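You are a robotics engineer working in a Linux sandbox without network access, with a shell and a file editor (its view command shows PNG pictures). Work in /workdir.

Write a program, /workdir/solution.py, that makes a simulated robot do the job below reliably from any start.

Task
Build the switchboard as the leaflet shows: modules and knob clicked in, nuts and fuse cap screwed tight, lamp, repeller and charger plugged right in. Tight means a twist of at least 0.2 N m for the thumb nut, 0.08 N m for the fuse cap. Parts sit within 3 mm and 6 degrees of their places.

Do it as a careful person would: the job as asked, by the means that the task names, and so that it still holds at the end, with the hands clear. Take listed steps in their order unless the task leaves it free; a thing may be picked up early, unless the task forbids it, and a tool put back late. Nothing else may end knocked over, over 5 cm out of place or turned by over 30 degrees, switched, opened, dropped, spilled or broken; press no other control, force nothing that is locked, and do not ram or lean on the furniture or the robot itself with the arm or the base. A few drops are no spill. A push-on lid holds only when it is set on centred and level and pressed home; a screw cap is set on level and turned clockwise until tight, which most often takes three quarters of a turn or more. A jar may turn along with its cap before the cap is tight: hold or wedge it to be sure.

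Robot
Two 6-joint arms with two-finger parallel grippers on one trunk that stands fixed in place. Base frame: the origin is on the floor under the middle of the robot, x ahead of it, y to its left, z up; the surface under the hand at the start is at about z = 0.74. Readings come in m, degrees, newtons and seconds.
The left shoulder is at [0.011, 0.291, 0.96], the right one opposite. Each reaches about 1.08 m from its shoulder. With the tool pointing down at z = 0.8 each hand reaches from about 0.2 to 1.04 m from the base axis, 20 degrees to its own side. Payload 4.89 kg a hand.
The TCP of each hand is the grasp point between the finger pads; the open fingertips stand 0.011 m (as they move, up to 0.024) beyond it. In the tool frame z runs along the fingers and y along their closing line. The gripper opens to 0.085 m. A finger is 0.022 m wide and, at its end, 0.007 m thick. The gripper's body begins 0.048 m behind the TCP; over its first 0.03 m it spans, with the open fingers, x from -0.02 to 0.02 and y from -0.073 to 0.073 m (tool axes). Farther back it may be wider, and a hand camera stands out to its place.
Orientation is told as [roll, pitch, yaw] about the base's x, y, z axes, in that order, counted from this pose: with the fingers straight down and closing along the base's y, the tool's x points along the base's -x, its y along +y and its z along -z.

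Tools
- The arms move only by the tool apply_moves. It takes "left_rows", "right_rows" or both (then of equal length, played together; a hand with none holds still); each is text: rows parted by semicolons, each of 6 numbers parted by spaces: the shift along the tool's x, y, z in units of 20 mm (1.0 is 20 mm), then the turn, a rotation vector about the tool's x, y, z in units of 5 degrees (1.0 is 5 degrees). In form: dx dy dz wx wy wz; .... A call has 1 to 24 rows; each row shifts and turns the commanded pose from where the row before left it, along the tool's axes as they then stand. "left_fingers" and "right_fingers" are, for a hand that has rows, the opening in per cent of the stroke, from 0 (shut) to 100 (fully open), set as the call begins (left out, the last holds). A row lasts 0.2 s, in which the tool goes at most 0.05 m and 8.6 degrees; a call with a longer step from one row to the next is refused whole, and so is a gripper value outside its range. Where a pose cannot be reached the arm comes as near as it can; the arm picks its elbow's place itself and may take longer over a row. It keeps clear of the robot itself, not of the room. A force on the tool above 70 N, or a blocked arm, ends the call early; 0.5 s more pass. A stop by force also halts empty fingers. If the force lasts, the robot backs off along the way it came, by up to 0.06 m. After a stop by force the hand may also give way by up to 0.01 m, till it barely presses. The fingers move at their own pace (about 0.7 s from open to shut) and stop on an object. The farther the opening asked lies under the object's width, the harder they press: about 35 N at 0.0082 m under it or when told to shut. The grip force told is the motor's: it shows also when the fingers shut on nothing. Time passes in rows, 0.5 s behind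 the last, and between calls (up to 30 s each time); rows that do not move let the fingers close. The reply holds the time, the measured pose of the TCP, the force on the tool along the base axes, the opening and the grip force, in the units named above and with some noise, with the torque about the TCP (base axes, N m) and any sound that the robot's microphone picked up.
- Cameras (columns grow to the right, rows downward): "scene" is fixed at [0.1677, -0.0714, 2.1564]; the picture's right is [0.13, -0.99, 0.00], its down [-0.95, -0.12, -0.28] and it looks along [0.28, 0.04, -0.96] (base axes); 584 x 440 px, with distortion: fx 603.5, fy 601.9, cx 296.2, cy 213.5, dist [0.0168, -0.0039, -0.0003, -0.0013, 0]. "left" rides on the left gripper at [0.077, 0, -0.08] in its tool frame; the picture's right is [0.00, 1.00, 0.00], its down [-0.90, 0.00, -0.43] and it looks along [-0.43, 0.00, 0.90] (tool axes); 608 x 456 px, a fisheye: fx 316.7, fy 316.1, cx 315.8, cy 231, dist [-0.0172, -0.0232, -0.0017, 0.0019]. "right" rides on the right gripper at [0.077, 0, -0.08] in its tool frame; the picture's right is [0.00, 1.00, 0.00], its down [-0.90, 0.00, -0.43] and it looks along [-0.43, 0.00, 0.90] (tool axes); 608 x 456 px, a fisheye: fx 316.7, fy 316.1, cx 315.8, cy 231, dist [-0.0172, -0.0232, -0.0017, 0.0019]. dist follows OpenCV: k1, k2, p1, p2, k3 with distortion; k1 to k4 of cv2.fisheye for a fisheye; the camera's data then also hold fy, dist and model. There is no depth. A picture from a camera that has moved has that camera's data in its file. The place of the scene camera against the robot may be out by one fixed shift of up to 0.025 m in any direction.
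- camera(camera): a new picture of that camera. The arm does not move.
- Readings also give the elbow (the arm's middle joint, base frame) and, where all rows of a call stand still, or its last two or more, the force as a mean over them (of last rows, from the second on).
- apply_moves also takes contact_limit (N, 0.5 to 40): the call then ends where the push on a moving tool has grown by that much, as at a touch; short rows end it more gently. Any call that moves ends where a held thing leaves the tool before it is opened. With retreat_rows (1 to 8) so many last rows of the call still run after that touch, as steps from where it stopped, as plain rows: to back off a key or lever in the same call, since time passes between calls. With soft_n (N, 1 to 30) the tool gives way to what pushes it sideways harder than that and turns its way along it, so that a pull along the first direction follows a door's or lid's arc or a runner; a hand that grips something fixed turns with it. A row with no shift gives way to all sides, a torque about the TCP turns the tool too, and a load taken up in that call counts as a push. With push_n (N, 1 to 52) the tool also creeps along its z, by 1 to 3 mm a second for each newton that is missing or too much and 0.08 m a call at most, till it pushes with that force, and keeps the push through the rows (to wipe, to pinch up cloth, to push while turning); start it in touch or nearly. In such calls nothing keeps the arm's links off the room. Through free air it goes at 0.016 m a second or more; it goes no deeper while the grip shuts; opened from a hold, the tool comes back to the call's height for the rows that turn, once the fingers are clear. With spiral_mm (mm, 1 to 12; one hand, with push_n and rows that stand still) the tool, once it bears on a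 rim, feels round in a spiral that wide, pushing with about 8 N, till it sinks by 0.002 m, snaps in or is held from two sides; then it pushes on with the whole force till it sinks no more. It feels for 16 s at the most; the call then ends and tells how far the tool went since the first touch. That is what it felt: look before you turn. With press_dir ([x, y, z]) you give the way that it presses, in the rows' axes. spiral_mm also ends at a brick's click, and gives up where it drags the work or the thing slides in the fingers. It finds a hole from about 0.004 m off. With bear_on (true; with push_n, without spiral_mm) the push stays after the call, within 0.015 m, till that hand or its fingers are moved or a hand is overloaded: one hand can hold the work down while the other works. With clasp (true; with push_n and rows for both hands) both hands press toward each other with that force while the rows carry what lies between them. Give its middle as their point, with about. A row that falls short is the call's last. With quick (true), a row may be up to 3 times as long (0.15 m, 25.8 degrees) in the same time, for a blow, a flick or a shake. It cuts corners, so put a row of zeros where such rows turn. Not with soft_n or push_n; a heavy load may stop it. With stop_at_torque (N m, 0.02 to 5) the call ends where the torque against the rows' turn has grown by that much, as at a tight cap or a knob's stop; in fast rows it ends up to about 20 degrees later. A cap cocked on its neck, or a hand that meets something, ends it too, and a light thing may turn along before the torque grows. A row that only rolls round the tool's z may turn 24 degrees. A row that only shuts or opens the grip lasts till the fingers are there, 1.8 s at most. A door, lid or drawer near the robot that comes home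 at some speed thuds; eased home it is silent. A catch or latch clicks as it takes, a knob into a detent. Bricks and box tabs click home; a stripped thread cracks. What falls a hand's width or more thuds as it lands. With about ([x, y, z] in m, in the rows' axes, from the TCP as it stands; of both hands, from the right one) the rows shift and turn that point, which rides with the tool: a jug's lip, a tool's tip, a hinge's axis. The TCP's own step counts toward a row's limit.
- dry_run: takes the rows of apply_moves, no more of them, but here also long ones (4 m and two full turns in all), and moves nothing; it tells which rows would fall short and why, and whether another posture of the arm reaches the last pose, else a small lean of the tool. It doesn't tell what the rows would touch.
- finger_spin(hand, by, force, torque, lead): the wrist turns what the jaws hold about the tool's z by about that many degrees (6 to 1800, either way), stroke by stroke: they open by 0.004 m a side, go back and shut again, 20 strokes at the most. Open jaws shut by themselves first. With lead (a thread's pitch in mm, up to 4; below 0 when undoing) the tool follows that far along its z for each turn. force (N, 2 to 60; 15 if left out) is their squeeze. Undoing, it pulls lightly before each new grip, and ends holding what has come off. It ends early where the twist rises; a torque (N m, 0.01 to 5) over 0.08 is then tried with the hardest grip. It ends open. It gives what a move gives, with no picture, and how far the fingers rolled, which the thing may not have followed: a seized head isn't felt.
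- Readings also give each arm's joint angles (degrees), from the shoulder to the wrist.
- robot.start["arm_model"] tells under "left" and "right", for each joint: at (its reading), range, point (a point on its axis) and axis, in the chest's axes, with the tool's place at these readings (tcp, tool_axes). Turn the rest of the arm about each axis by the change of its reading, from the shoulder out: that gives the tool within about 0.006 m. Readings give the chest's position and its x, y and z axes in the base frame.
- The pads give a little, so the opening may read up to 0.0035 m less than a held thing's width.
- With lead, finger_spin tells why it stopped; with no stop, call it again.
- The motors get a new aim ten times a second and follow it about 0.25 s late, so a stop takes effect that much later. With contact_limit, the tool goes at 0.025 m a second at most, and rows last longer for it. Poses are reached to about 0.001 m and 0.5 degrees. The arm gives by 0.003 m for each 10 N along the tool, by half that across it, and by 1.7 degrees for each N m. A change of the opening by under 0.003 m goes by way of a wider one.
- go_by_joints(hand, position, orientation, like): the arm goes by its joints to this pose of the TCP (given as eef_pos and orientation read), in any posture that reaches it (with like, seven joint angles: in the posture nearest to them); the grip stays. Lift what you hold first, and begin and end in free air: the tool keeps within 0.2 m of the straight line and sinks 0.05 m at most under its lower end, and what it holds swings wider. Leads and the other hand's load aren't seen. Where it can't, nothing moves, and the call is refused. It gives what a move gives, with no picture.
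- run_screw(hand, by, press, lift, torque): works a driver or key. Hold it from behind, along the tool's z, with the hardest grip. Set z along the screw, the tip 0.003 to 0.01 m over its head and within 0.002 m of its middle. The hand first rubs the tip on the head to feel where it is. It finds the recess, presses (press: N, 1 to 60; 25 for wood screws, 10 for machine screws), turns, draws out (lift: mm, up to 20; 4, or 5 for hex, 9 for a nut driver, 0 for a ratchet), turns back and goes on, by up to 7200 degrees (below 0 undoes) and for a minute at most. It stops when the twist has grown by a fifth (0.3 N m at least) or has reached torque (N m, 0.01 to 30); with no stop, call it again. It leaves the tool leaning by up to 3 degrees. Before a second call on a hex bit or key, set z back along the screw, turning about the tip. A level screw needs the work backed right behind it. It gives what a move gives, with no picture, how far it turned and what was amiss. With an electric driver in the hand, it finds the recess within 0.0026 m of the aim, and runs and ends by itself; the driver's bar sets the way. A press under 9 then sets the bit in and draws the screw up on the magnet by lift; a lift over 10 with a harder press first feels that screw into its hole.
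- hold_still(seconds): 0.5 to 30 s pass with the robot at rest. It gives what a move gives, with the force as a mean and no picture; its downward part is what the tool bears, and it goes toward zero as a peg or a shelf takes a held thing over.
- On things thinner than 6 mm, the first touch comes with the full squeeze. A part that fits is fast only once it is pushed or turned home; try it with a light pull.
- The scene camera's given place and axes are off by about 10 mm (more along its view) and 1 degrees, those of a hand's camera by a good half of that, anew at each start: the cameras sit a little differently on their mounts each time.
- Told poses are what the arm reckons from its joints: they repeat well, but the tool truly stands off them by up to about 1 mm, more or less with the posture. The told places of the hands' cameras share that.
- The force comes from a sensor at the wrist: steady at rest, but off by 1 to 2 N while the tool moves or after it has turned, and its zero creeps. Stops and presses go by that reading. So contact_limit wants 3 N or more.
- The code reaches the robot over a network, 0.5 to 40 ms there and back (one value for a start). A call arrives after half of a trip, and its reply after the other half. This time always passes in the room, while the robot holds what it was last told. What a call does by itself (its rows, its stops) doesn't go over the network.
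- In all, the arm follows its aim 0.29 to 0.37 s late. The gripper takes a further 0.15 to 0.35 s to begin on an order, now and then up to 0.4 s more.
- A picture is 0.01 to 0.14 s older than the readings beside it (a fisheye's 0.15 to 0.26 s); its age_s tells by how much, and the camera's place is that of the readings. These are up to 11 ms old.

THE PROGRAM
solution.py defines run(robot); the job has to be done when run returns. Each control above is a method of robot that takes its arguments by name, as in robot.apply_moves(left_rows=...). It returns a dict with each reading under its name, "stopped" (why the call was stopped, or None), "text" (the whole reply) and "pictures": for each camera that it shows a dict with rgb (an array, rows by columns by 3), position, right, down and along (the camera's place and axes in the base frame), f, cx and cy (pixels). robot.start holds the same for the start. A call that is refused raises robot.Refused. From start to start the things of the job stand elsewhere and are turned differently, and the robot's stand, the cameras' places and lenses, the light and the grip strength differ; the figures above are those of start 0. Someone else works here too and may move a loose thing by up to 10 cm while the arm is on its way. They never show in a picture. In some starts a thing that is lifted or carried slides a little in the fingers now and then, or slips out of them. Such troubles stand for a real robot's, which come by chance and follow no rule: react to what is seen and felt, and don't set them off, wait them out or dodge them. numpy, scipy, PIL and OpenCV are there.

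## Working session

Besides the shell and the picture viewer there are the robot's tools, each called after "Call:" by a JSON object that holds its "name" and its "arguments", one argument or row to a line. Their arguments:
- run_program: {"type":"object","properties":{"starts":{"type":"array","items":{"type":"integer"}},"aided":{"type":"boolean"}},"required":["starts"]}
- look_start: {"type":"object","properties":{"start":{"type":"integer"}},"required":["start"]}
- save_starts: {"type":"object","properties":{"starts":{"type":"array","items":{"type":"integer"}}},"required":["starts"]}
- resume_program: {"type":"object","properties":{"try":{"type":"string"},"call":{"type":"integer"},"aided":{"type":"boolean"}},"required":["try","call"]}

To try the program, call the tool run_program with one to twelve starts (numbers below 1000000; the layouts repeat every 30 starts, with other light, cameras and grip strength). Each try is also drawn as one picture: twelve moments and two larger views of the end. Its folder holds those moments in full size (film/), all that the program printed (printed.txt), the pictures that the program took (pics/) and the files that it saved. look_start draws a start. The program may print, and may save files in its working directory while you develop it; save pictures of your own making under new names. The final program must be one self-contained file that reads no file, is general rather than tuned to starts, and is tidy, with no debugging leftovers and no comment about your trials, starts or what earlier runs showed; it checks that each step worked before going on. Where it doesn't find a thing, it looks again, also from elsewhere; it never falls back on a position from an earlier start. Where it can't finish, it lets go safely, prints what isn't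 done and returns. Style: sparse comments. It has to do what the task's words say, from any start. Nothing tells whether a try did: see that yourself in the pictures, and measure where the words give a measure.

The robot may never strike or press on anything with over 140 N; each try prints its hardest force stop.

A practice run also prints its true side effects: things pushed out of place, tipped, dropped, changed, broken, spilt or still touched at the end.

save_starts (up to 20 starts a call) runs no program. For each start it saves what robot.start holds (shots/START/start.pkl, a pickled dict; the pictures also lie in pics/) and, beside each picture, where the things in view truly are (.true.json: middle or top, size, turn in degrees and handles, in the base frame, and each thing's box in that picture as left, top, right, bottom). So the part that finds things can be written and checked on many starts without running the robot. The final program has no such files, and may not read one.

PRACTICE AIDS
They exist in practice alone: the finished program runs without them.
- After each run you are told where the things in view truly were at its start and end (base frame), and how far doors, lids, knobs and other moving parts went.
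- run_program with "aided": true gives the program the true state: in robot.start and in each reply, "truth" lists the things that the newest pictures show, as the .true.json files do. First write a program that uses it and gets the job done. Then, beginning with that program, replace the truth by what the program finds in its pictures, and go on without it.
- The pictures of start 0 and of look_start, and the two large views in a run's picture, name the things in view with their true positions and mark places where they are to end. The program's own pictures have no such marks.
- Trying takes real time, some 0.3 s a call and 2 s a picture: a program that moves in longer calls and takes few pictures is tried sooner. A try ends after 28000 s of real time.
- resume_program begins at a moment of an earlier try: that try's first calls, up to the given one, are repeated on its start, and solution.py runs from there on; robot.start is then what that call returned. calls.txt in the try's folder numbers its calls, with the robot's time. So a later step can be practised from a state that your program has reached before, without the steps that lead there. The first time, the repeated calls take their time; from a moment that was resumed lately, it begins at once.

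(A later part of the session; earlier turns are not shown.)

View /workdir/view/a.png

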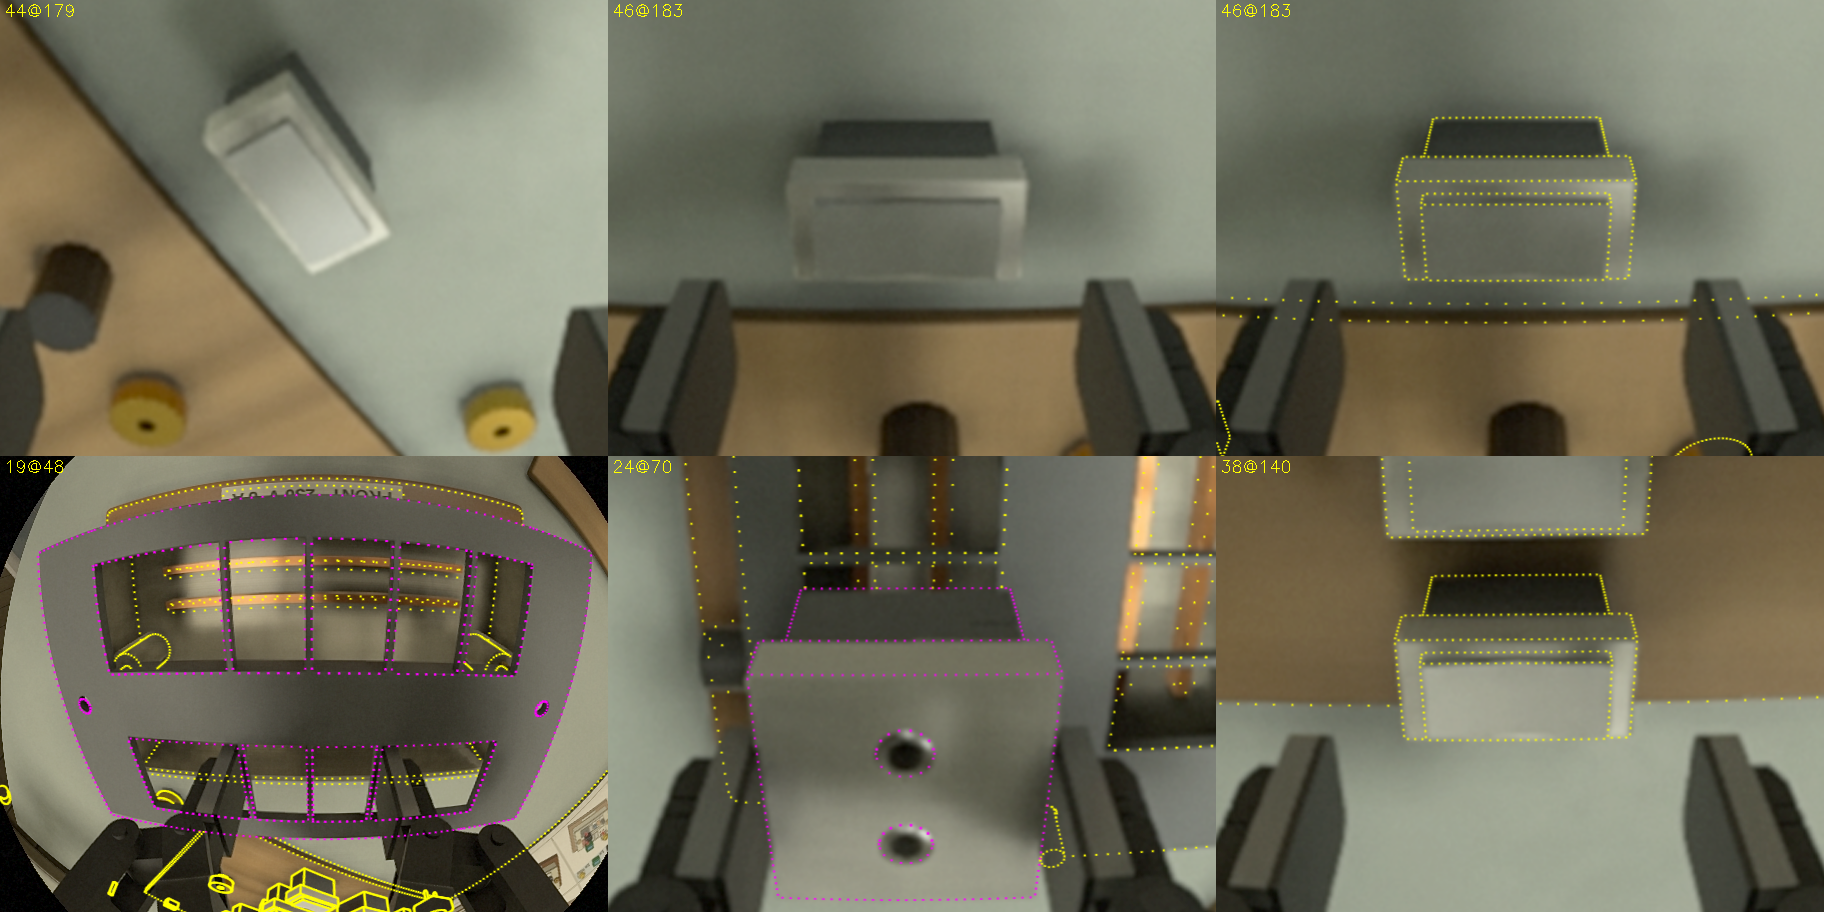

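```bash
cd /workdir && wc -l src/*.py dev/*
```

```text
     235 src/a_geom.py
     212 src/b_things.py
     253 src/c_vision.py
     277 src/cc_find.py
     174 src/d_arm.py
     232 src/e_plan.py
     151 src/f_look.py
     194 src/g_job.py
      28 dev/ba.py
      34 dev/base0.py
      10 dev/build.py
     141 dev/cal.pkl
      18 dev/cal.py
  196932 dev/close0.pkl
    8667 dev/col.npy
      29 dev/col.py
      33 dev/collect.py
      28 dev/common.py
     160 dev/d_arm_fraction.txt
      86 dev/dimfit.py
      32 dev/dims.py
      37 dev/dry.py
       1 dev/e0.py
      20 dev/e1.py
       9 dev/e2.py
      53 dev/e3.py
      23 dev/fit1.py
      27 dev/fit2.py
     891 dev/found.pkl
   59036 dev/hand.pkl
      15 dev/hand.py
      94 dev/harness.py
       0 dev/he0.pkl
       1 dev/he1.pkl
       2 dev/he2.pkl
       3 dev/lg.sh
      58 dev/lib.py
      14 dev/mont.py
      21 dev/pv.py
      11 dev/sv.py
      29 dev/t1.py
      13 dev/t2.py
       4 dev/t3.py
      16 dev/t4.py
       8 dev/t5.py
      20 dev/t6.py
       7 dev/t7.py
      25 dev/tfind.py
      28 dev/vis0.py
  268392 total
```

```bash
cd /workdir && cat src/a_geom.py src/b_things.py src/d_arm.py
```

```text
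"""Builds the switchboard of the leaflet with two arms and their hand cameras."""
import collections
import contextlib
import copy
import functools
import itertools
import re

import cv2
import numpy as np
from scipy import ndimage
from scipy.spatial import ConvexHull
from scipy.spatial.transform import Rotation

MM = 1e-3
EX, EY, EZ = np.eye(3)


class Trouble(Exception):
    """A step did not work out."""


# ---------------------------------------------------------------- poses

def pose(R=None, p=(0, 0, 0)):
    T = np.eye(4)
    if R is not None:
        T[:3, :3] = R
    T[:3, 3] = p
    return T


def shift(x=0.0, y=0.0, z=0.0):
    return pose(p=(x, y, z))


def up(T, mm):
    return shift(z=mm * MM) @ T


def rotation(vector):
    return cv2.Rodrigues(np.asarray(vector, float))[0]


def turn(axis, degrees):
    return pose(rotation(np.radians(degrees) * np.asarray(axis, float)))


def rotvec(R):
    return Rotation.from_matrix(R[:3, :3]).as_rotvec()


def inverse(T):
    return pose(T[:3, :3].T, -T[:3, :3].T @ T[:3, 3])


def apply(T, points):
    return np.asarray(points) @ T[:3, :3].T + T[:3, 3]


def norm(v):
    return np.linalg.norm(v, axis=-1)


def unit(v):
    return v / (norm(v)[..., None] + 1e-12)


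def wrap(degrees, period=360):
    return (degrees + period / 2) % period - period / 2


def heading(v):
    return np.degrees(np.arctan2(v[1], v[0]))


def angle(a, b):
    return np.degrees(np.arccos(np.clip(unit(a) @ unit(b), -1, 1)))


def gap(A, B):
    """Distance (m) and angle (degrees) between two poses."""
    return norm(A[:3, 3] - B[:3, 3]), np.degrees(norm(rotvec(inverse(A) @ B)))


def about(point, T):
    return shift(*point) @ T @ shift(*-np.asarray(point))


def blend(A, B, share):
    R = A[:3, :3] @ rotation(share * rotvec(inverse(A) @ B))
    return pose(R, A[:3, 3] + share * (B[:3, 3] - A[:3, 3]))


# ---------------------------------------------------------------- shapes

COLOURS = ('bench', 'wood', 'white', 'cream', 'dark', 'grey', 'red', 'green', 'blue', 'sky',
           'yellow', 'brass', 'orange', 'any')
BENCH, WOOD, WHITE, CREAM, DARK, GREY, RED, GREEN, BLUE, SKY, YELLOW, BRASS, ORANGE, ANY = range(len(COLOURS))
NOTHING = -1


class Solid:
    """A convex piece of one colour, given by its corners in mm. A faint one has no edges to go by."""

    def __init__(self, corners, colour, crease=40, pitch=1.5, faint=False):
        self.colour, self.faint = colour, faint
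        hull = ConvexHull(np.asarray(corners, float) * MM)
        self.corners = hull.points[hull.vertices]
        self.planes = np.unique(hull.equations.round(7) + 0.0, axis=0)
        self.low, self.high = self.corners.min(0), self.corners.max(0)
        self.centre = (self.low + self.high) / 2
        self.radius = norm(self.corners - self.centre).max()
        self.triangles = hull.points[hull.simplices]
        self.normals = hull.equations[:, :3]
        rows = []
        for i, (simplex, neighbours) in enumerate(zip(hull.simplices, hull.neighbors)):
            for k, j in enumerate(neighbours):
                bend = self.normals[i] @ self.normals[j]
                if j < i or bend > 0.99999:
                    continue
                a, b = hull.points[np.delete(simplex, k)]
                length = norm(b - a)
                count = max(1, round(length / (pitch * MM)))
                rest = [*(b - a) / length, *self.normals[i], *self.normals[j],
                        bend < np.cos(np.radians(crease)), length / count]
                rows += [[*a + (b - a) * (n + 0.5) / count, *rest] for n in range(count)]
        self.edges = np.array(rows)

    def cast(self, origin, rays):
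        """Where rays from one origin enter the solid, and through which face."""
        height = self.planes[:, :3] @ origin + self.planes[:, 3]
        rate = rays @ self.planes[:, :3].T + 1e-15
        t = -height / rate
        entering = np.where(rate < 0, t, -np.inf)
        face = entering.argmax(1)
        near = entering.max(1)
        far = np.where(rate > 0, t, np.inf).min(1)
        return np.where((near < far) & (near > 0), near, np.inf), self.planes[face, :3]

    def distance(self, points):
        return (points @ self.planes[:, :3].T + self.planes[:, 3]).max(-1)


def box(size_x, size_y, z0, z1, colour, x=0.0, y=0.0, **style):
    return Solid(list(itertools.product((x - size_x / 2, x + size_x / 2),
                                        (y - size_y / 2, y + size_y / 2), (z0, z1))), colour, **style)


def lathe(profile, colour, x=0.0, y=0.0, sides=24, **style):
    a = np.arange(sides) * 2 * np.pi / sides
    return Solid([(x + r * c, y + r * s, z) for r, z in profile
                  for c, s in zip(np.cos(a), np.sin(a))], colour, **style)


def rod(diameter, z0, z1, colour, x=0.0, y=0.0):
    return lathe([(diameter / 2, z0), (diameter / 2, z1)], colour, x, y, 32 if diameter > 12 else 16)


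def soft_box(size_x, size_y, z0, z1, radius, colour, **style):
    ball = unit(np.array([v for v in itertools.product((0, 1), repeat=3) if any(v)], float)) * radius
    inner = np.array([size_x, size_y, z1 - z0]) / 2 - radius
    return Solid([(inner + v) * signs + (0, 0, (z0 + z1) / 2) for v in ball
                  for signs in itertools.product((-1, 1), repeat=3)], colour, crease=90, **style)


class Shape:
    """A rigid thing made of solids."""

    def __init__(self, solids):
        self.solids = solids
        self.colours = np.array([s.colour for s in solids] + [NOTHING])
        self.edges = np.concatenate([s.edges for s in solids if not s.faint])
        self.owner = np.concatenate([np.full(len(s.edges), i) for i, s in enumerate(solids) if not s.faint])
        self.corners = np.concatenate([s.corners for s in solids])
        self.centre = (self.corners.min(0) + self.corners.max(0)) / 2
        self.radius = norm(self.corners - self.centre).max()

    def near(self, point, radius):
        """The same shape with only the edges that lie round a point."""
        part = copy.copy(self)
        keep = norm(self.edges[:, :3] - point) < radius
        part.edges, part.owner = self.edges[keep], self.owner[keep]
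        return part

    def cast(self, origin, rays):
        """The depth, the solid's index (-1 for none) and the face normal that each ray meets first."""
        depth = np.full(len(rays), np.inf)
        which = np.full(len(rays), -1)
        normal = np.zeros((len(rays), 3))
        for i, solid in enumerate(self.solids):
            to = solid.centre - origin
            near = np.flatnonzero(to @ to - (rays @ to) ** 2 < solid.radius ** 2)
            if len(near):
                t, n = solid.cast(origin, rays[near])
                first = t < depth[near]
                hit = near[first]
                depth[hit], which[hit], normal[hit] = t[first], i, n[first]
        return depth, which, normal

    def outline(self, eye, spread=0.003):
        """The edge samples seen from eye: their indices, the way across them and the colours beside them."""
        e = self.edges
        sight = eye - e[:, :3]
        front_a = np.einsum('ij,ij->i', sight, e[:, 6:9]) > 0
        front_b = np.einsum('ij,ij->i', sight, e[:, 9:12]) > 0
        index = np.flatnonzero((front_a != front_b) | (front_a & (e[:, 12] > 0)))
        reach = norm(sight[index])
        rays = -sight[index] / reach[:, None]
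        across = np.cross(rays, e[index, 3:6])
        oblique = norm(across) > 0.3
        across = unit(across)
        fan = rays + np.array([0, -spread, spread])[:, None, None] * across
        depth, which, normal = (h.reshape(3, len(index), *h.shape[1:]) for h in self.cast(eye, fan.reshape(-1, 3)))
        depth, colour = np.minimum(depth, 9), self.colours[which]
        spots = eye + depth[..., None] * fan
        step = np.abs(np.einsum('ij,ij->i', spots[1] - spots[2], normal[1])) > 0.6 * MM
        differs = (colour[1] != colour[2]) | (np.einsum('ij,ij->i', normal[1], normal[2]) < 0.7) | step
        clear = (which == self.owner[index]) | (depth > reach - np.array([[0.3], [5], [5]]) * MM)
        keep = oblique & differs & clear.all(0)
        return index[keep], across[keep], colour[1:, keep].T

    def skin(self, pitch):
        """Points all over the surface, and their colours."""
        points, colours = [], []
        for solid in self.solids:
            counts = np.ceil((solid.high - solid.low) / pitch).astype(int) + 1
            grid = np.stack(np.meshgrid(*map(np.linspace, solid.low, solid.high, counts)), -1).reshape(-1, 3)
            depth = solid.distance(grid)
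            points.append(grid[(depth < 1e-6) & (depth > -0.9 * pitch)])
            colours.append(np.full(len(points[-1]), solid.colour))
        return np.concatenate(points), np.concatenate(colours)

    def distance(self, points):
        return np.min([s.distance(points) for s in self.solids], 0)


# ---------------------------------------------------------------- the things of the job (mm)

BENCH_Z = 0.74
STUD_X, STUD_TOP, RIM = 90, 74, 54
GRID_THICK, COVER_THICK, TRAY_THICK = 5, 6, 8
NECK, FACE = 22, 32.5
PIN_X, PIN_LENGTH = 9.5, 17
SIDES = (-1, 1)


def finger_tip(opening):
    """How far the fingertips stand beyond the TCP."""
    return np.sqrt(57.5 ** 2 - (opening / 2 - 5.7) ** 2) - 33.1


@functools.cache
def gripper(opening):
    g, tip = opening / 2, finger_tip(opening)

    def link(side, *joints):
        return Solid([(sx * half, side * (y + r * np.cos(a)), z + r * np.sin(a)) for half, y, z, r in joints
                      for sx in SIDES for a in np.arange(8) * np.pi / 4], DARK, pitch=8)

    solids = [Solid([(sx * x, s * (g + y), tip - z) for sx in SIDES for y in (0, 7)
                     for x, z in ((8, 0), (10.1, 0.9), (11, 3), (11, 37.5))], DARK, crease=80) for s in SIDES]
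    for s in SIDES:
        solids += [box(15, 6.5, tip - 40, tip - 7, DARK, y=s * (g + 10.25)),
                   link(s, (14, g + 7.5, tip - 44.5, 6.5), (17, 0.75 * g + 9, 0.75 * tip - 53, 6), (20, 13, -77, 6)),
                   link(s, (8, g + 7.5, tip - 44.5, 6), (8, g + 25.5, tip - 51, 5)),
                   link(s, (14, g + 25.5, tip - 51, 5.5), (15, 57 + 0.15 * g, -62 - 0.62 * g, 6))]
    solids += [link(1, (16, -18, -54, 6), (16, 18, -54, 6), (20, -37, -85, 6), (20, 37, -85, 6), (20, 0, -100, 6)),
               lathe([(38, -205), (38, -100)], DARK, sides=12, pitch=20),
               box(27, 36, -120, -83, DARK, x=-43.5, pitch=10),
               Solid([(x, s * 15, z) for x, z in ((62, -95), (88, -82), (100, -104), (37, -126), (37, -115))
                      for s in SIDES], DARK, pitch=10)]
    return Shape(solids)


def surface_box():
    solids = [soft_box(244, 176, 0, 18, 4, WOOD, pitch=4), box(208, 130, 18, 21, CREAM, pitch=4),
              box(90, 14, 18, 18.5, CREAM, y=-76, pitch=4), box(13, 15, 27, 40, DARK, x=-60, y=72.5, pitch=8)]
    for s in SIDES:
        solids += [box(208, 4, 21, RIM, CREAM, y=s * 63, pitch=4), box(4, 122, 21, RIM, CREAM, x=s * 102, pitch=4),
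                   rod(18, 21, RIM, CREAM, x=s * STUD_X), rod(5.6, RIM, STUD_TOP, BRASS, x=s * STUD_X)]
        solids += [box(148, 4, 21, 30, ORANGE, y=s * y, pitch=6) for y in (24, 42)]
    return solids


def frame(z0, z1, inner, outer, length, colour, **style):
    solids = [box(2 * length, 2 * inner, z0, z1, colour, pitch=3, **style)]
    for s in SIDES:
        solids += [box(2 * length, 65 - outer, z0, z1, colour, y=s * (65 + outer) / 2, pitch=3, **style),
                   box(104 - length, 130, z0, z1, colour, x=s * (104 + length) / 2, pitch=3, **style)]
    return solids


def stud_holes(z):
    return [rod(6.7, z, z + 0.05, ANY, x=s * STUD_X) for s in SIDES]


def module_grid():
    walls = [(x, s * 33) for x in (-24, 0, 24) for s in SIDES] + [(-48, -33)]
    solids = stud_holes(GRID_THICK)
    for z0, z1, colour in ((GRID_THICK - 0.1, GRID_THICK, GREY), (0, GRID_THICK - 0.1, ANY)):
        solids += frame(z0, z1, 13.45, 52.6, 71.1, colour, faint=colour == ANY)
        solids += [box(2, 39.2, z0, z1, colour, x, y, pitch=3, faint=colour == ANY) for x, y in walls]
    return solids


def cover_plate():
    return [*frame(0, COVER_THICK, 8.7, 57, 72.4, CREAM), *stud_holes(COVER_THICK),
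            box(79, 7.6, COVER_THICK, 21.3, CREAM)]


def module(width, colour, *rest):
    return [box(width - 2, 38, 0, NECK, DARK), box(width, 46, NECK, FACE, colour), *rest]


def socket(colour):
    return module(47, colour, *(rod(9, FACE, FACE + 0.2, ANY, x=s * PIN_X) for s in SIDES))


def plug(*body):
    return [*body, *(lathe([(1.8, 0), (1.8, 1.5 - PIN_LENGTH), (1, -PIN_LENGTH)], ANY, s * PIN_X, sides=12, crease=80)
                     for s in SIDES)]


def bulb():
    return lathe([(16.1 * np.cos(a), 32 + 23.5 * np.sin(a)) for a in np.radians(np.arange(-31, 90, 14.5))],
                 YELLOW, crease=90)


class Kind:
    """A sort of thing.

    period is the turn about its z after which it is the same (0 if round), and twin a turn after which it
    only looks much the same. block is where the fingers take it: its size in x and y, its foot and its top,
    and the height for the fingertips when it is fitted.
    """

    def __init__(self, name, colour, solids, period=180, block=None, twin=None, leans=(90,)):
        self.name, self.colour, self.shape = name, colour, Shape(solids)
        self.period, self.block, self.twin = period, block, twin
        self.large = self.shape.radius > 0.1
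        self.cell = np.clip(self.shape.radius / 14, 1.5 * MM, 9 * MM)
        self.skin, self.skin_colours = self.shape.skin(0.65 * self.cell)
        rests = [(np.eye(4), period)]
        if not self.large:
            rests += [(turn(EX, lean), 360) for lean in leans] + [(turn(EX, 180), period)]
            rests += [(turn(EY, 90), 360)] * bool(period)
        self.rests = [np.array([turn(EZ, yaw) @ T @ shift(*-self.shape.centre)
                                for yaw in range(0, max(turns, 1), 5 if self.large else 15)]) for T, turns in rests]

    def alike(self, T):
        return [T @ turn(EZ, yaw) for yaw in range(0, 360, self.period or 30)]


class Thing:
    """seat is its pose on the box once it is fitted."""

    def __init__(self, kind, T):
        self.kind, self.shape, self.pose = kind, kind.shape, T
        self.seat = np.eye(4) if kind is BOX else None

    @property
    def centre(self):
        return apply(self.pose, self.shape.centre)

    @property
    def foot(self):
        return apply(self.pose, self.shape.corners)[:, 2].min()

    @property
    def tilt(self):
        return angle(self.pose[:3, 2], EZ)

    def square_up(self):
        """Takes out a slight tilt, and the turn of a round thing about its axis."""
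        R = self.pose[:3, :3]
        if self.kind is FUSE and R[2, 2] < -0.3:
            R = R * (-1, 1, -1)
        plumb = max(np.r_[R.T, -R.T], key=lambda axis: axis[2])
        if angle(plumb, EZ) < (0.7 if self.kind.large else 5):
            R = rotation(np.cross(plumb, EZ)) @ R
        if not self.kind.period:
            y = unit(np.cross(R[:, 2], EX if abs(R[2, 2]) > 0.999 else EZ))
            R = np.array([np.cross(y, R[:, 2]), y, R[:, 2]]).T
        self.pose = pose(R, self.centre) @ shift(*-self.shape.centre)


def overturned(z):
    return about(z * MM * EZ, turn(EY, 180))


WIDE, NARROW = (47, 46, NECK, FACE, NECK + 2), (23, 46, NECK, FACE, NECK + 2)
BOX = Kind('box', CREAM, surface_box(), 360, twin=turn(EZ, 180))
GRID = Kind('grid', GREY, module_grid(), 360, twin=turn(EZ, 180))
COVER = Kind('cover', CREAM, cover_plate())
WHITE_SOCKET = Kind('white socket', WHITE, socket(WHITE), 180, WIDE)
RED_SOCKET = Kind('red socket', RED, socket(RED), 180, WIDE)
BLACK_SOCKET = Kind('black socket', DARK, socket(DARK), 180, WIDE)
SWITCH = Kind('switch', WHITE, module(23, WHITE, box(17.5, 35.8, FACE, 36.7, WHITE)), 180, NARROW)
FUSE_MODULE = Kind('fuse module', WHITE, module(23, WHITE, rod(15.8, FACE, 44, DARK), rod(7.4, 44, 44.05, ANY)),
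                   180, NARROW)
PILOT = Kind('pilot light', WHITE, module(23, WHITE, box(14, 26, FACE, 33.6, ORANGE)), 180, NARROW)
DIMMER = Kind('dimmer', WHITE, module(23, WHITE, rod(19.5, FACE, 33.7, BLUE), rod(5.8, 33.7, 46, ANY)), 180, NARROW)
NUT = Kind('thumb nut', BRASS, [rod(24.8, 4.5, 13.7, BRASS), rod(14, 0, 4.5, BRASS), rod(5.5, 13.7, 13.75, ANY),
                                rod(5.5, -0.05, 0, ANY)], 0, (25, 25, 4.5, 13.7, 7), overturned(9.1), (48, 90))
FUSE = Kind('fuse', ANY, [rod(6.3, 0, 25, ANY)], 0, (6.3, 6.3, 0, 25, 16))
KNOB = Kind('knob', BLUE, [rod(20.5, 0, 15.5, BLUE), rod(7, -0.05, 0, ANY)], 0, (20.5, 20.5, 0, 15.5, 4),
            overturned(7.75))
CAP = Kind('fuse cap', DARK, [rod(22.5, 0, 24, DARK), rod(17, -0.05, 0, ANY)], 0, (22.5, 22.5, 0, 24, 12),
           overturned(12))
LAMP = Kind('lamp', YELLOW, plug(soft_box(40, 34, 0, 20, 4, WHITE), bulb()), 180, (40, 34, 0, 20, 4))
REPELLER = Kind('repeller', GREEN, plug(soft_box(42, 40, 0, 30, 6.5, GREEN), box(32, 20, 29, 31.6, SKY)),
                180, (42, 40, 0, 30, 6))
CHARGER = Kind('charger', DARK, plug(soft_box(38, 25, 0, 44, 4.5, DARK)), 180, (38, 25, 0, 44, 15))
TRAY = Kind('parts tray', WOOD, [
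    box(320, 270, 0, 8, WOOD, pitch=5), box(16, 16, 8, 17, WOOD, -120, -115), box(8, 8, 17, 17.1, ANY, -120, -115),
    *(box(14, 33, 8, 24.5, WOOD, 123, y) for y in (-85, 0, 85)),
    *(box(6, 25, 24.5, 24.6, ANY, 123, y) for y in (-85, 0, 85))], 360)
LEAFLET = Kind('leaflet', WHITE, [Solid([(x, s * 210, z) for x, z in ((-75, 0), (-75, 6), (74, 264), (90, 0))
                                         for s in SIDES], WHITE, pitch=6)], 360)
PLUGS = CHARGER, REPELLER, LAMP

# The leaflet's steps: the part, its seat on the box, how far above that it first touches, and what it sits on.
Step = collections.namedtuple('Step', 'kind x y z entry host')
MODULE_Z = RIM + GRID_THICK - NECK
STEPS = [
    Step(GRID, 0, 0, RIM, STUD_TOP - RIM, BOX),
    *(Step(kind, x, y, MODULE_Z, NECK, GRID) for kind, x, y in (
        (WHITE_SOCKET, -48, 33), (RED_SOCKET, 48, 33), (BLACK_SOCKET, 48, -33),
        (SWITCH, -12, 33), (SWITCH, 12, 33), (SWITCH, 12, -33),
        (FUSE_MODULE, -60, -33), (PILOT, -36, -33), (DIMMER, -12, -33))),
    Step(COVER, 0, 0, RIM + GRID_THICK, STUD_TOP - RIM - GRID_THICK, BOX),
    *(Step(NUT, s * STUD_X, 0, RIM + GRID_THICK + COVER_THICK, 9, BOX) for s in SIDES),
    Step(FUSE, -60, -33, MODULE_Z + 33, 11, FUSE_MODULE),
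    Step(KNOB, -12, -33, MODULE_Z + 34, 12, DIMMER),
    Step(CAP, -60, -33, MODULE_Z + 38, 20, FUSE_MODULE),
    *(Step(kind, x, y, MODULE_Z + FACE, PIN_LENGTH, host) for kind, x, y, host in (
        (CHARGER, 48, -33, BLACK_SOCKET), (REPELLER, 48, 33, RED_SOCKET), (LAMP, -48, 33, WHITE_SOCKET))),
]


def seat_of(step):
    return shift(step.x * MM, step.y * MM, step.z * MM)


def on_bench(T):
    return shift(*T[:2, 3], BENCH_Z) @ turn(EZ, heading(T[:3, 0]))


# ---------------------------------------------------------------- arms

DOWN = pose(np.diag([-1.0, 1.0, -1.0]))
LENS_AXIS = unit(np.array([-0.4304, 0, 0.9026]))
MOUNT = pose(np.array([EY, np.cross(LENS_AXIS, EY), LENS_AXIS]).T, (0.07697, 0, -0.0797))
STROKE = 85.3


def tool_at(point, yaw=0.0, lean=0.0):
    """A tool pose; lean tips the fingers toward the way that yaw faces."""
    return shift(*point) @ turn(EZ, yaw) @ turn(EY, -lean) @ DOWN


def camera_at(point, yaw, dip):
    """The tool pose that puts the camera at point, looking dip degrees below the horizon."""
    return tool_at(point, yaw, 64.5 - dip) @ shift(*-MOUNT[:3, 3])


def camera_on(target, distance, yaw, dip):
    return camera_at(target, yaw, dip) @ shift(*-distance * LENS_AXIS)


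def split_lean(T):
    """The rotation vector that leans a downward tool to T, and the yaw that remains."""
    axis = np.cross(-EZ, T[:3, 2])
    lean = unit(axis) * np.radians(angle(-EZ, T[:3, 2]))
    return lean, heading(rotation(-lean) @ -T[:3, 0])


class Arm:
    def __init__(self, robot, name):
        self.robot, self.name = robot, name
        model = robot.start['arm_model'][name]
        points = np.array(model['point']) + robot.start['chest position']
        side = np.array(model['axis'][1])
        flat = points - np.outer((points - points[0]) @ side, side)
        self.base = points[0]
        self.offsets = (points[[3, 4, 6]] - points[0]) @ side
        self.upper, self.fore = norm(flat[3] - flat[1]), norm(flat[4] - flat[3])
        self.wrist = abs((points[6] - points[5]) @ model['axis'][5])
        self.hand = abs((np.array(model['tcp']) - model['point'][5]) @ model['axis'][6])
        self.mount = MOUNT.copy()
        self.bias = np.zeros(3), np.eye(3)
        self.white = np.full(3, 120.0)
        self.held = self.hold = self.taken_from = self.lost = None
        self.clicked = False
        self.read(robot.start)
        self.note_bias(robot.start['pictures'][name])
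        self.aim = self.tool.copy()

    def read(self, reply):
        self.reply = reply
        angles = Rotation.from_euler('xyz', reply[self.name + '_orientation'], degrees=True)
        self.told = pose(angles.as_matrix(), reply[self.name + '_eef_pos']) @ DOWN
        self.tool = pose(self.bias[1] @ self.told[:3, :3], self.told[:3, 3] + self.bias[0])
        self.width = reply[self.name + '_grip_width'] / MM
        self.roll = reply[self.name + '_joint angles'][6]
        self.clicked |= bool(re.search('heard:.*(snap|click)', reply['text']))
        return reply

    def note_bias(self, picture):
        """Refers the pose readings to the pose that comes with the pictures."""
        u, _, v = np.linalg.svd(np.array([picture['right'], picture['down'], picture['along']]).T)
        self.tool = pose(u @ v, picture['position']) @ inverse(MOUNT)
        self.bias = self.tool[:3, 3] - self.told[:3, 3], self.tool[:3, :3] @ self.told[:3, :3].T

    def look(self):
        picture = self.robot.camera(camera=self.name)['pictures'][self.name]
        self.note_bias(picture)
        return View(picture, self)

    def posture(self, T):
        """The wrist's roll and balls (x, y, z, radius) round the arm's links, or None if out of reach."""
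        z = T[:3, 2]
        wrist = T[:3, 3] - self.hand * z
        span = wrist - self.base
        if norm(span[:2]) < 0.25:
            return None
        a = np.arctan2(span[1], span[0]) - np.arcsin(self.offsets[2] / norm(span[:2]))
        ahead, side = np.array([np.cos(a), np.sin(a), 0]), np.array([-np.sin(a), np.cos(a), 0])
        axis = unit(np.cross(z, side))
        end = wrist - self.wrist * axis - self.offsets[2] * side
        reach = norm(end - self.base)
        if not 0.17 < reach < self.upper + self.fore - 0.006 or abs(z @ side) > 0.9:
            return None
        rise = np.arcsin((end - self.base)[2] / reach) + np.arccos(
            (self.upper ** 2 + reach ** 2 - self.fore ** 2) / (2 * self.upper * reach))
        elbow = self.base + self.upper * (np.cos(rise) * ahead + np.sin(rise) * EZ)
        outward = -np.sign(self.offsets[2]) * side
        balls = [(*wrist - 0.02 * z, 0.056), (*wrist - (self.wrist + 0.02) * axis, 0.056),
                 (*end + 0.012 * outward, 0.056), ((*(elbow + end) / 2, 0.045)), (*elbow, 0.062)]
        return np.degrees(np.arctan2(np.cross(axis, T[:3, 0]) @ z, -axis @ T[:3, 0])), np.array(balls)

    def drawn_in(self, T):
        """A pose, brought a little nearer if it is just out of reach."""
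        inward = unit((self.base - T[:3, 3] + self.hand * T[:3, 2]) * (1, 1, 0))
        return next((near for mm in range(0, 60, 2) if self.posture(near := shift(*mm * MM * inward) @ T)), T)

    def send(self, path, opening=None, **options):
        """Plays a list of poses, one a row. Tells whether it got through without a stop."""
        if opening is not None:
            options[self.name + '_fingers'] = float(np.clip(100 * opening / STROKE, 0, 100))
        for first in range(0, len(path), 24):
            poses = [self.aim] + path[first:first + 24]
            steps = [inverse(a) @ b for a, b in zip(poses, poses[1:])]
            rows = [np.r_[s[:3, 3] / 0.02, np.degrees(rotvec(s)) / 5] for s in steps]
            options[self.name + '_rows'] = ';'.join(' '.join(f'{v:.6f}' for v in row) for row in rows)
            stopped = self.read(self.robot.apply_moves(**options))['stopped']
            self.aim = poses[-1]
            if stopped and "row's line" in stopped:
                line = poses[-1][:3, 3] - poses[0][:3, 3]
                share = (self.tool - poses[0])[:3, 3] @ line / max(line @ line, 1e-9)
                self.aim = blend(poses[0], poses[-1], np.clip(share, 0, 1))
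                if gap(self.aim, self.tool)[0] > 2 * MM or gap(self.aim, self.tool)[1] > 1:
                    self.aim = self.tool.copy()
            elif stopped or 'the measured one' in self.reply['text']:
                self.aim = self.tool.copy()
            if self.held and self.width < 3:
                self.held, self.lost = None, self.held
                raise Trouble(f'the {self.lost.kind.name} slipped out')
            if stopped:
                return False
        return True

    @staticmethod
    def line(start, goal, step=0.04):
        distance, degrees = gap(start, goal)
        count = int(max(distance / step, degrees / 8)) + 1
        return [blend(start, goal, (i + 1) / count) for i in range(count)]

    def sweep(self, start, goal, step=0.04):
        """Like line, but the wrist turns the way that its range allows."""
        (lean_a, yaw_a), (lean_b, yaw_b) = split_lean(start), split_lean(goal)
        change = wrap(yaw_b - yaw_a)
        ends = self.posture(start), self.posture(goal)
        if ends[0] and ends[1]:
            change += 360 * round((ends[1][0] - ends[0][0] - change) / 360)
        degrees = abs(change) + np.degrees(norm(lean_b - lean_a))
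        count = int(max(gap(start, goal)[0] / step, degrees / 8.4)) + 1
        return [pose(rotation(lean_a + s * (lean_b - lean_a)), start[:3, 3] + s * (goal - start)[:3, 3])
                @ turn(EZ, yaw_a + s * change) @ DOWN for s in np.arange(1, count + 1) / count]

    def move(self, goal, step=0.02, opening=None, **options):
        return self.send(self.line(self.aim, goal, step), opening, **options)

    def rest(self):
        """A yielding call, after which the commanded pose is the measured one."""
        self.send([self.aim], soft_n=30)
        self.aim = self.tool.copy()

    def settle(self, goal):
        """Calls move the tool by whole mm and half degrees; this takes the nearest such step to goal."""
        self.rest()
        for _ in range(2):
            miss = inverse(self.tool) @ goal
            if np.abs(miss[:3, 3]).max() > 0.6 * MM or np.degrees(np.abs(rotvec(miss))).max() > 0.35:
                self.send(self.line(self.aim, goal, 0.004) + [goal], soft_n=30)
                self.aim = self.tool.copy()

    def fingers(self, opening):
        self.send([self.aim] * 3, opening)

    def lift(self, mm):
        self.aim = self.tool.copy()
        if not self.move(self.drawn_in(up(self.aim, mm)), 0.008):
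            raise Trouble(self.reply['stopped'])

    def press(self, force, turn_by=0, **options):
        """Pushes straight down."""
        path = self.line(self.aim, self.aim @ turn(EZ, turn_by))
        self.send(path + path[-1:] * 4, push_n=force, press_dir=(-self.aim[2, :3]).tolist(), **options)
        self.aim = self.tool.copy()
```

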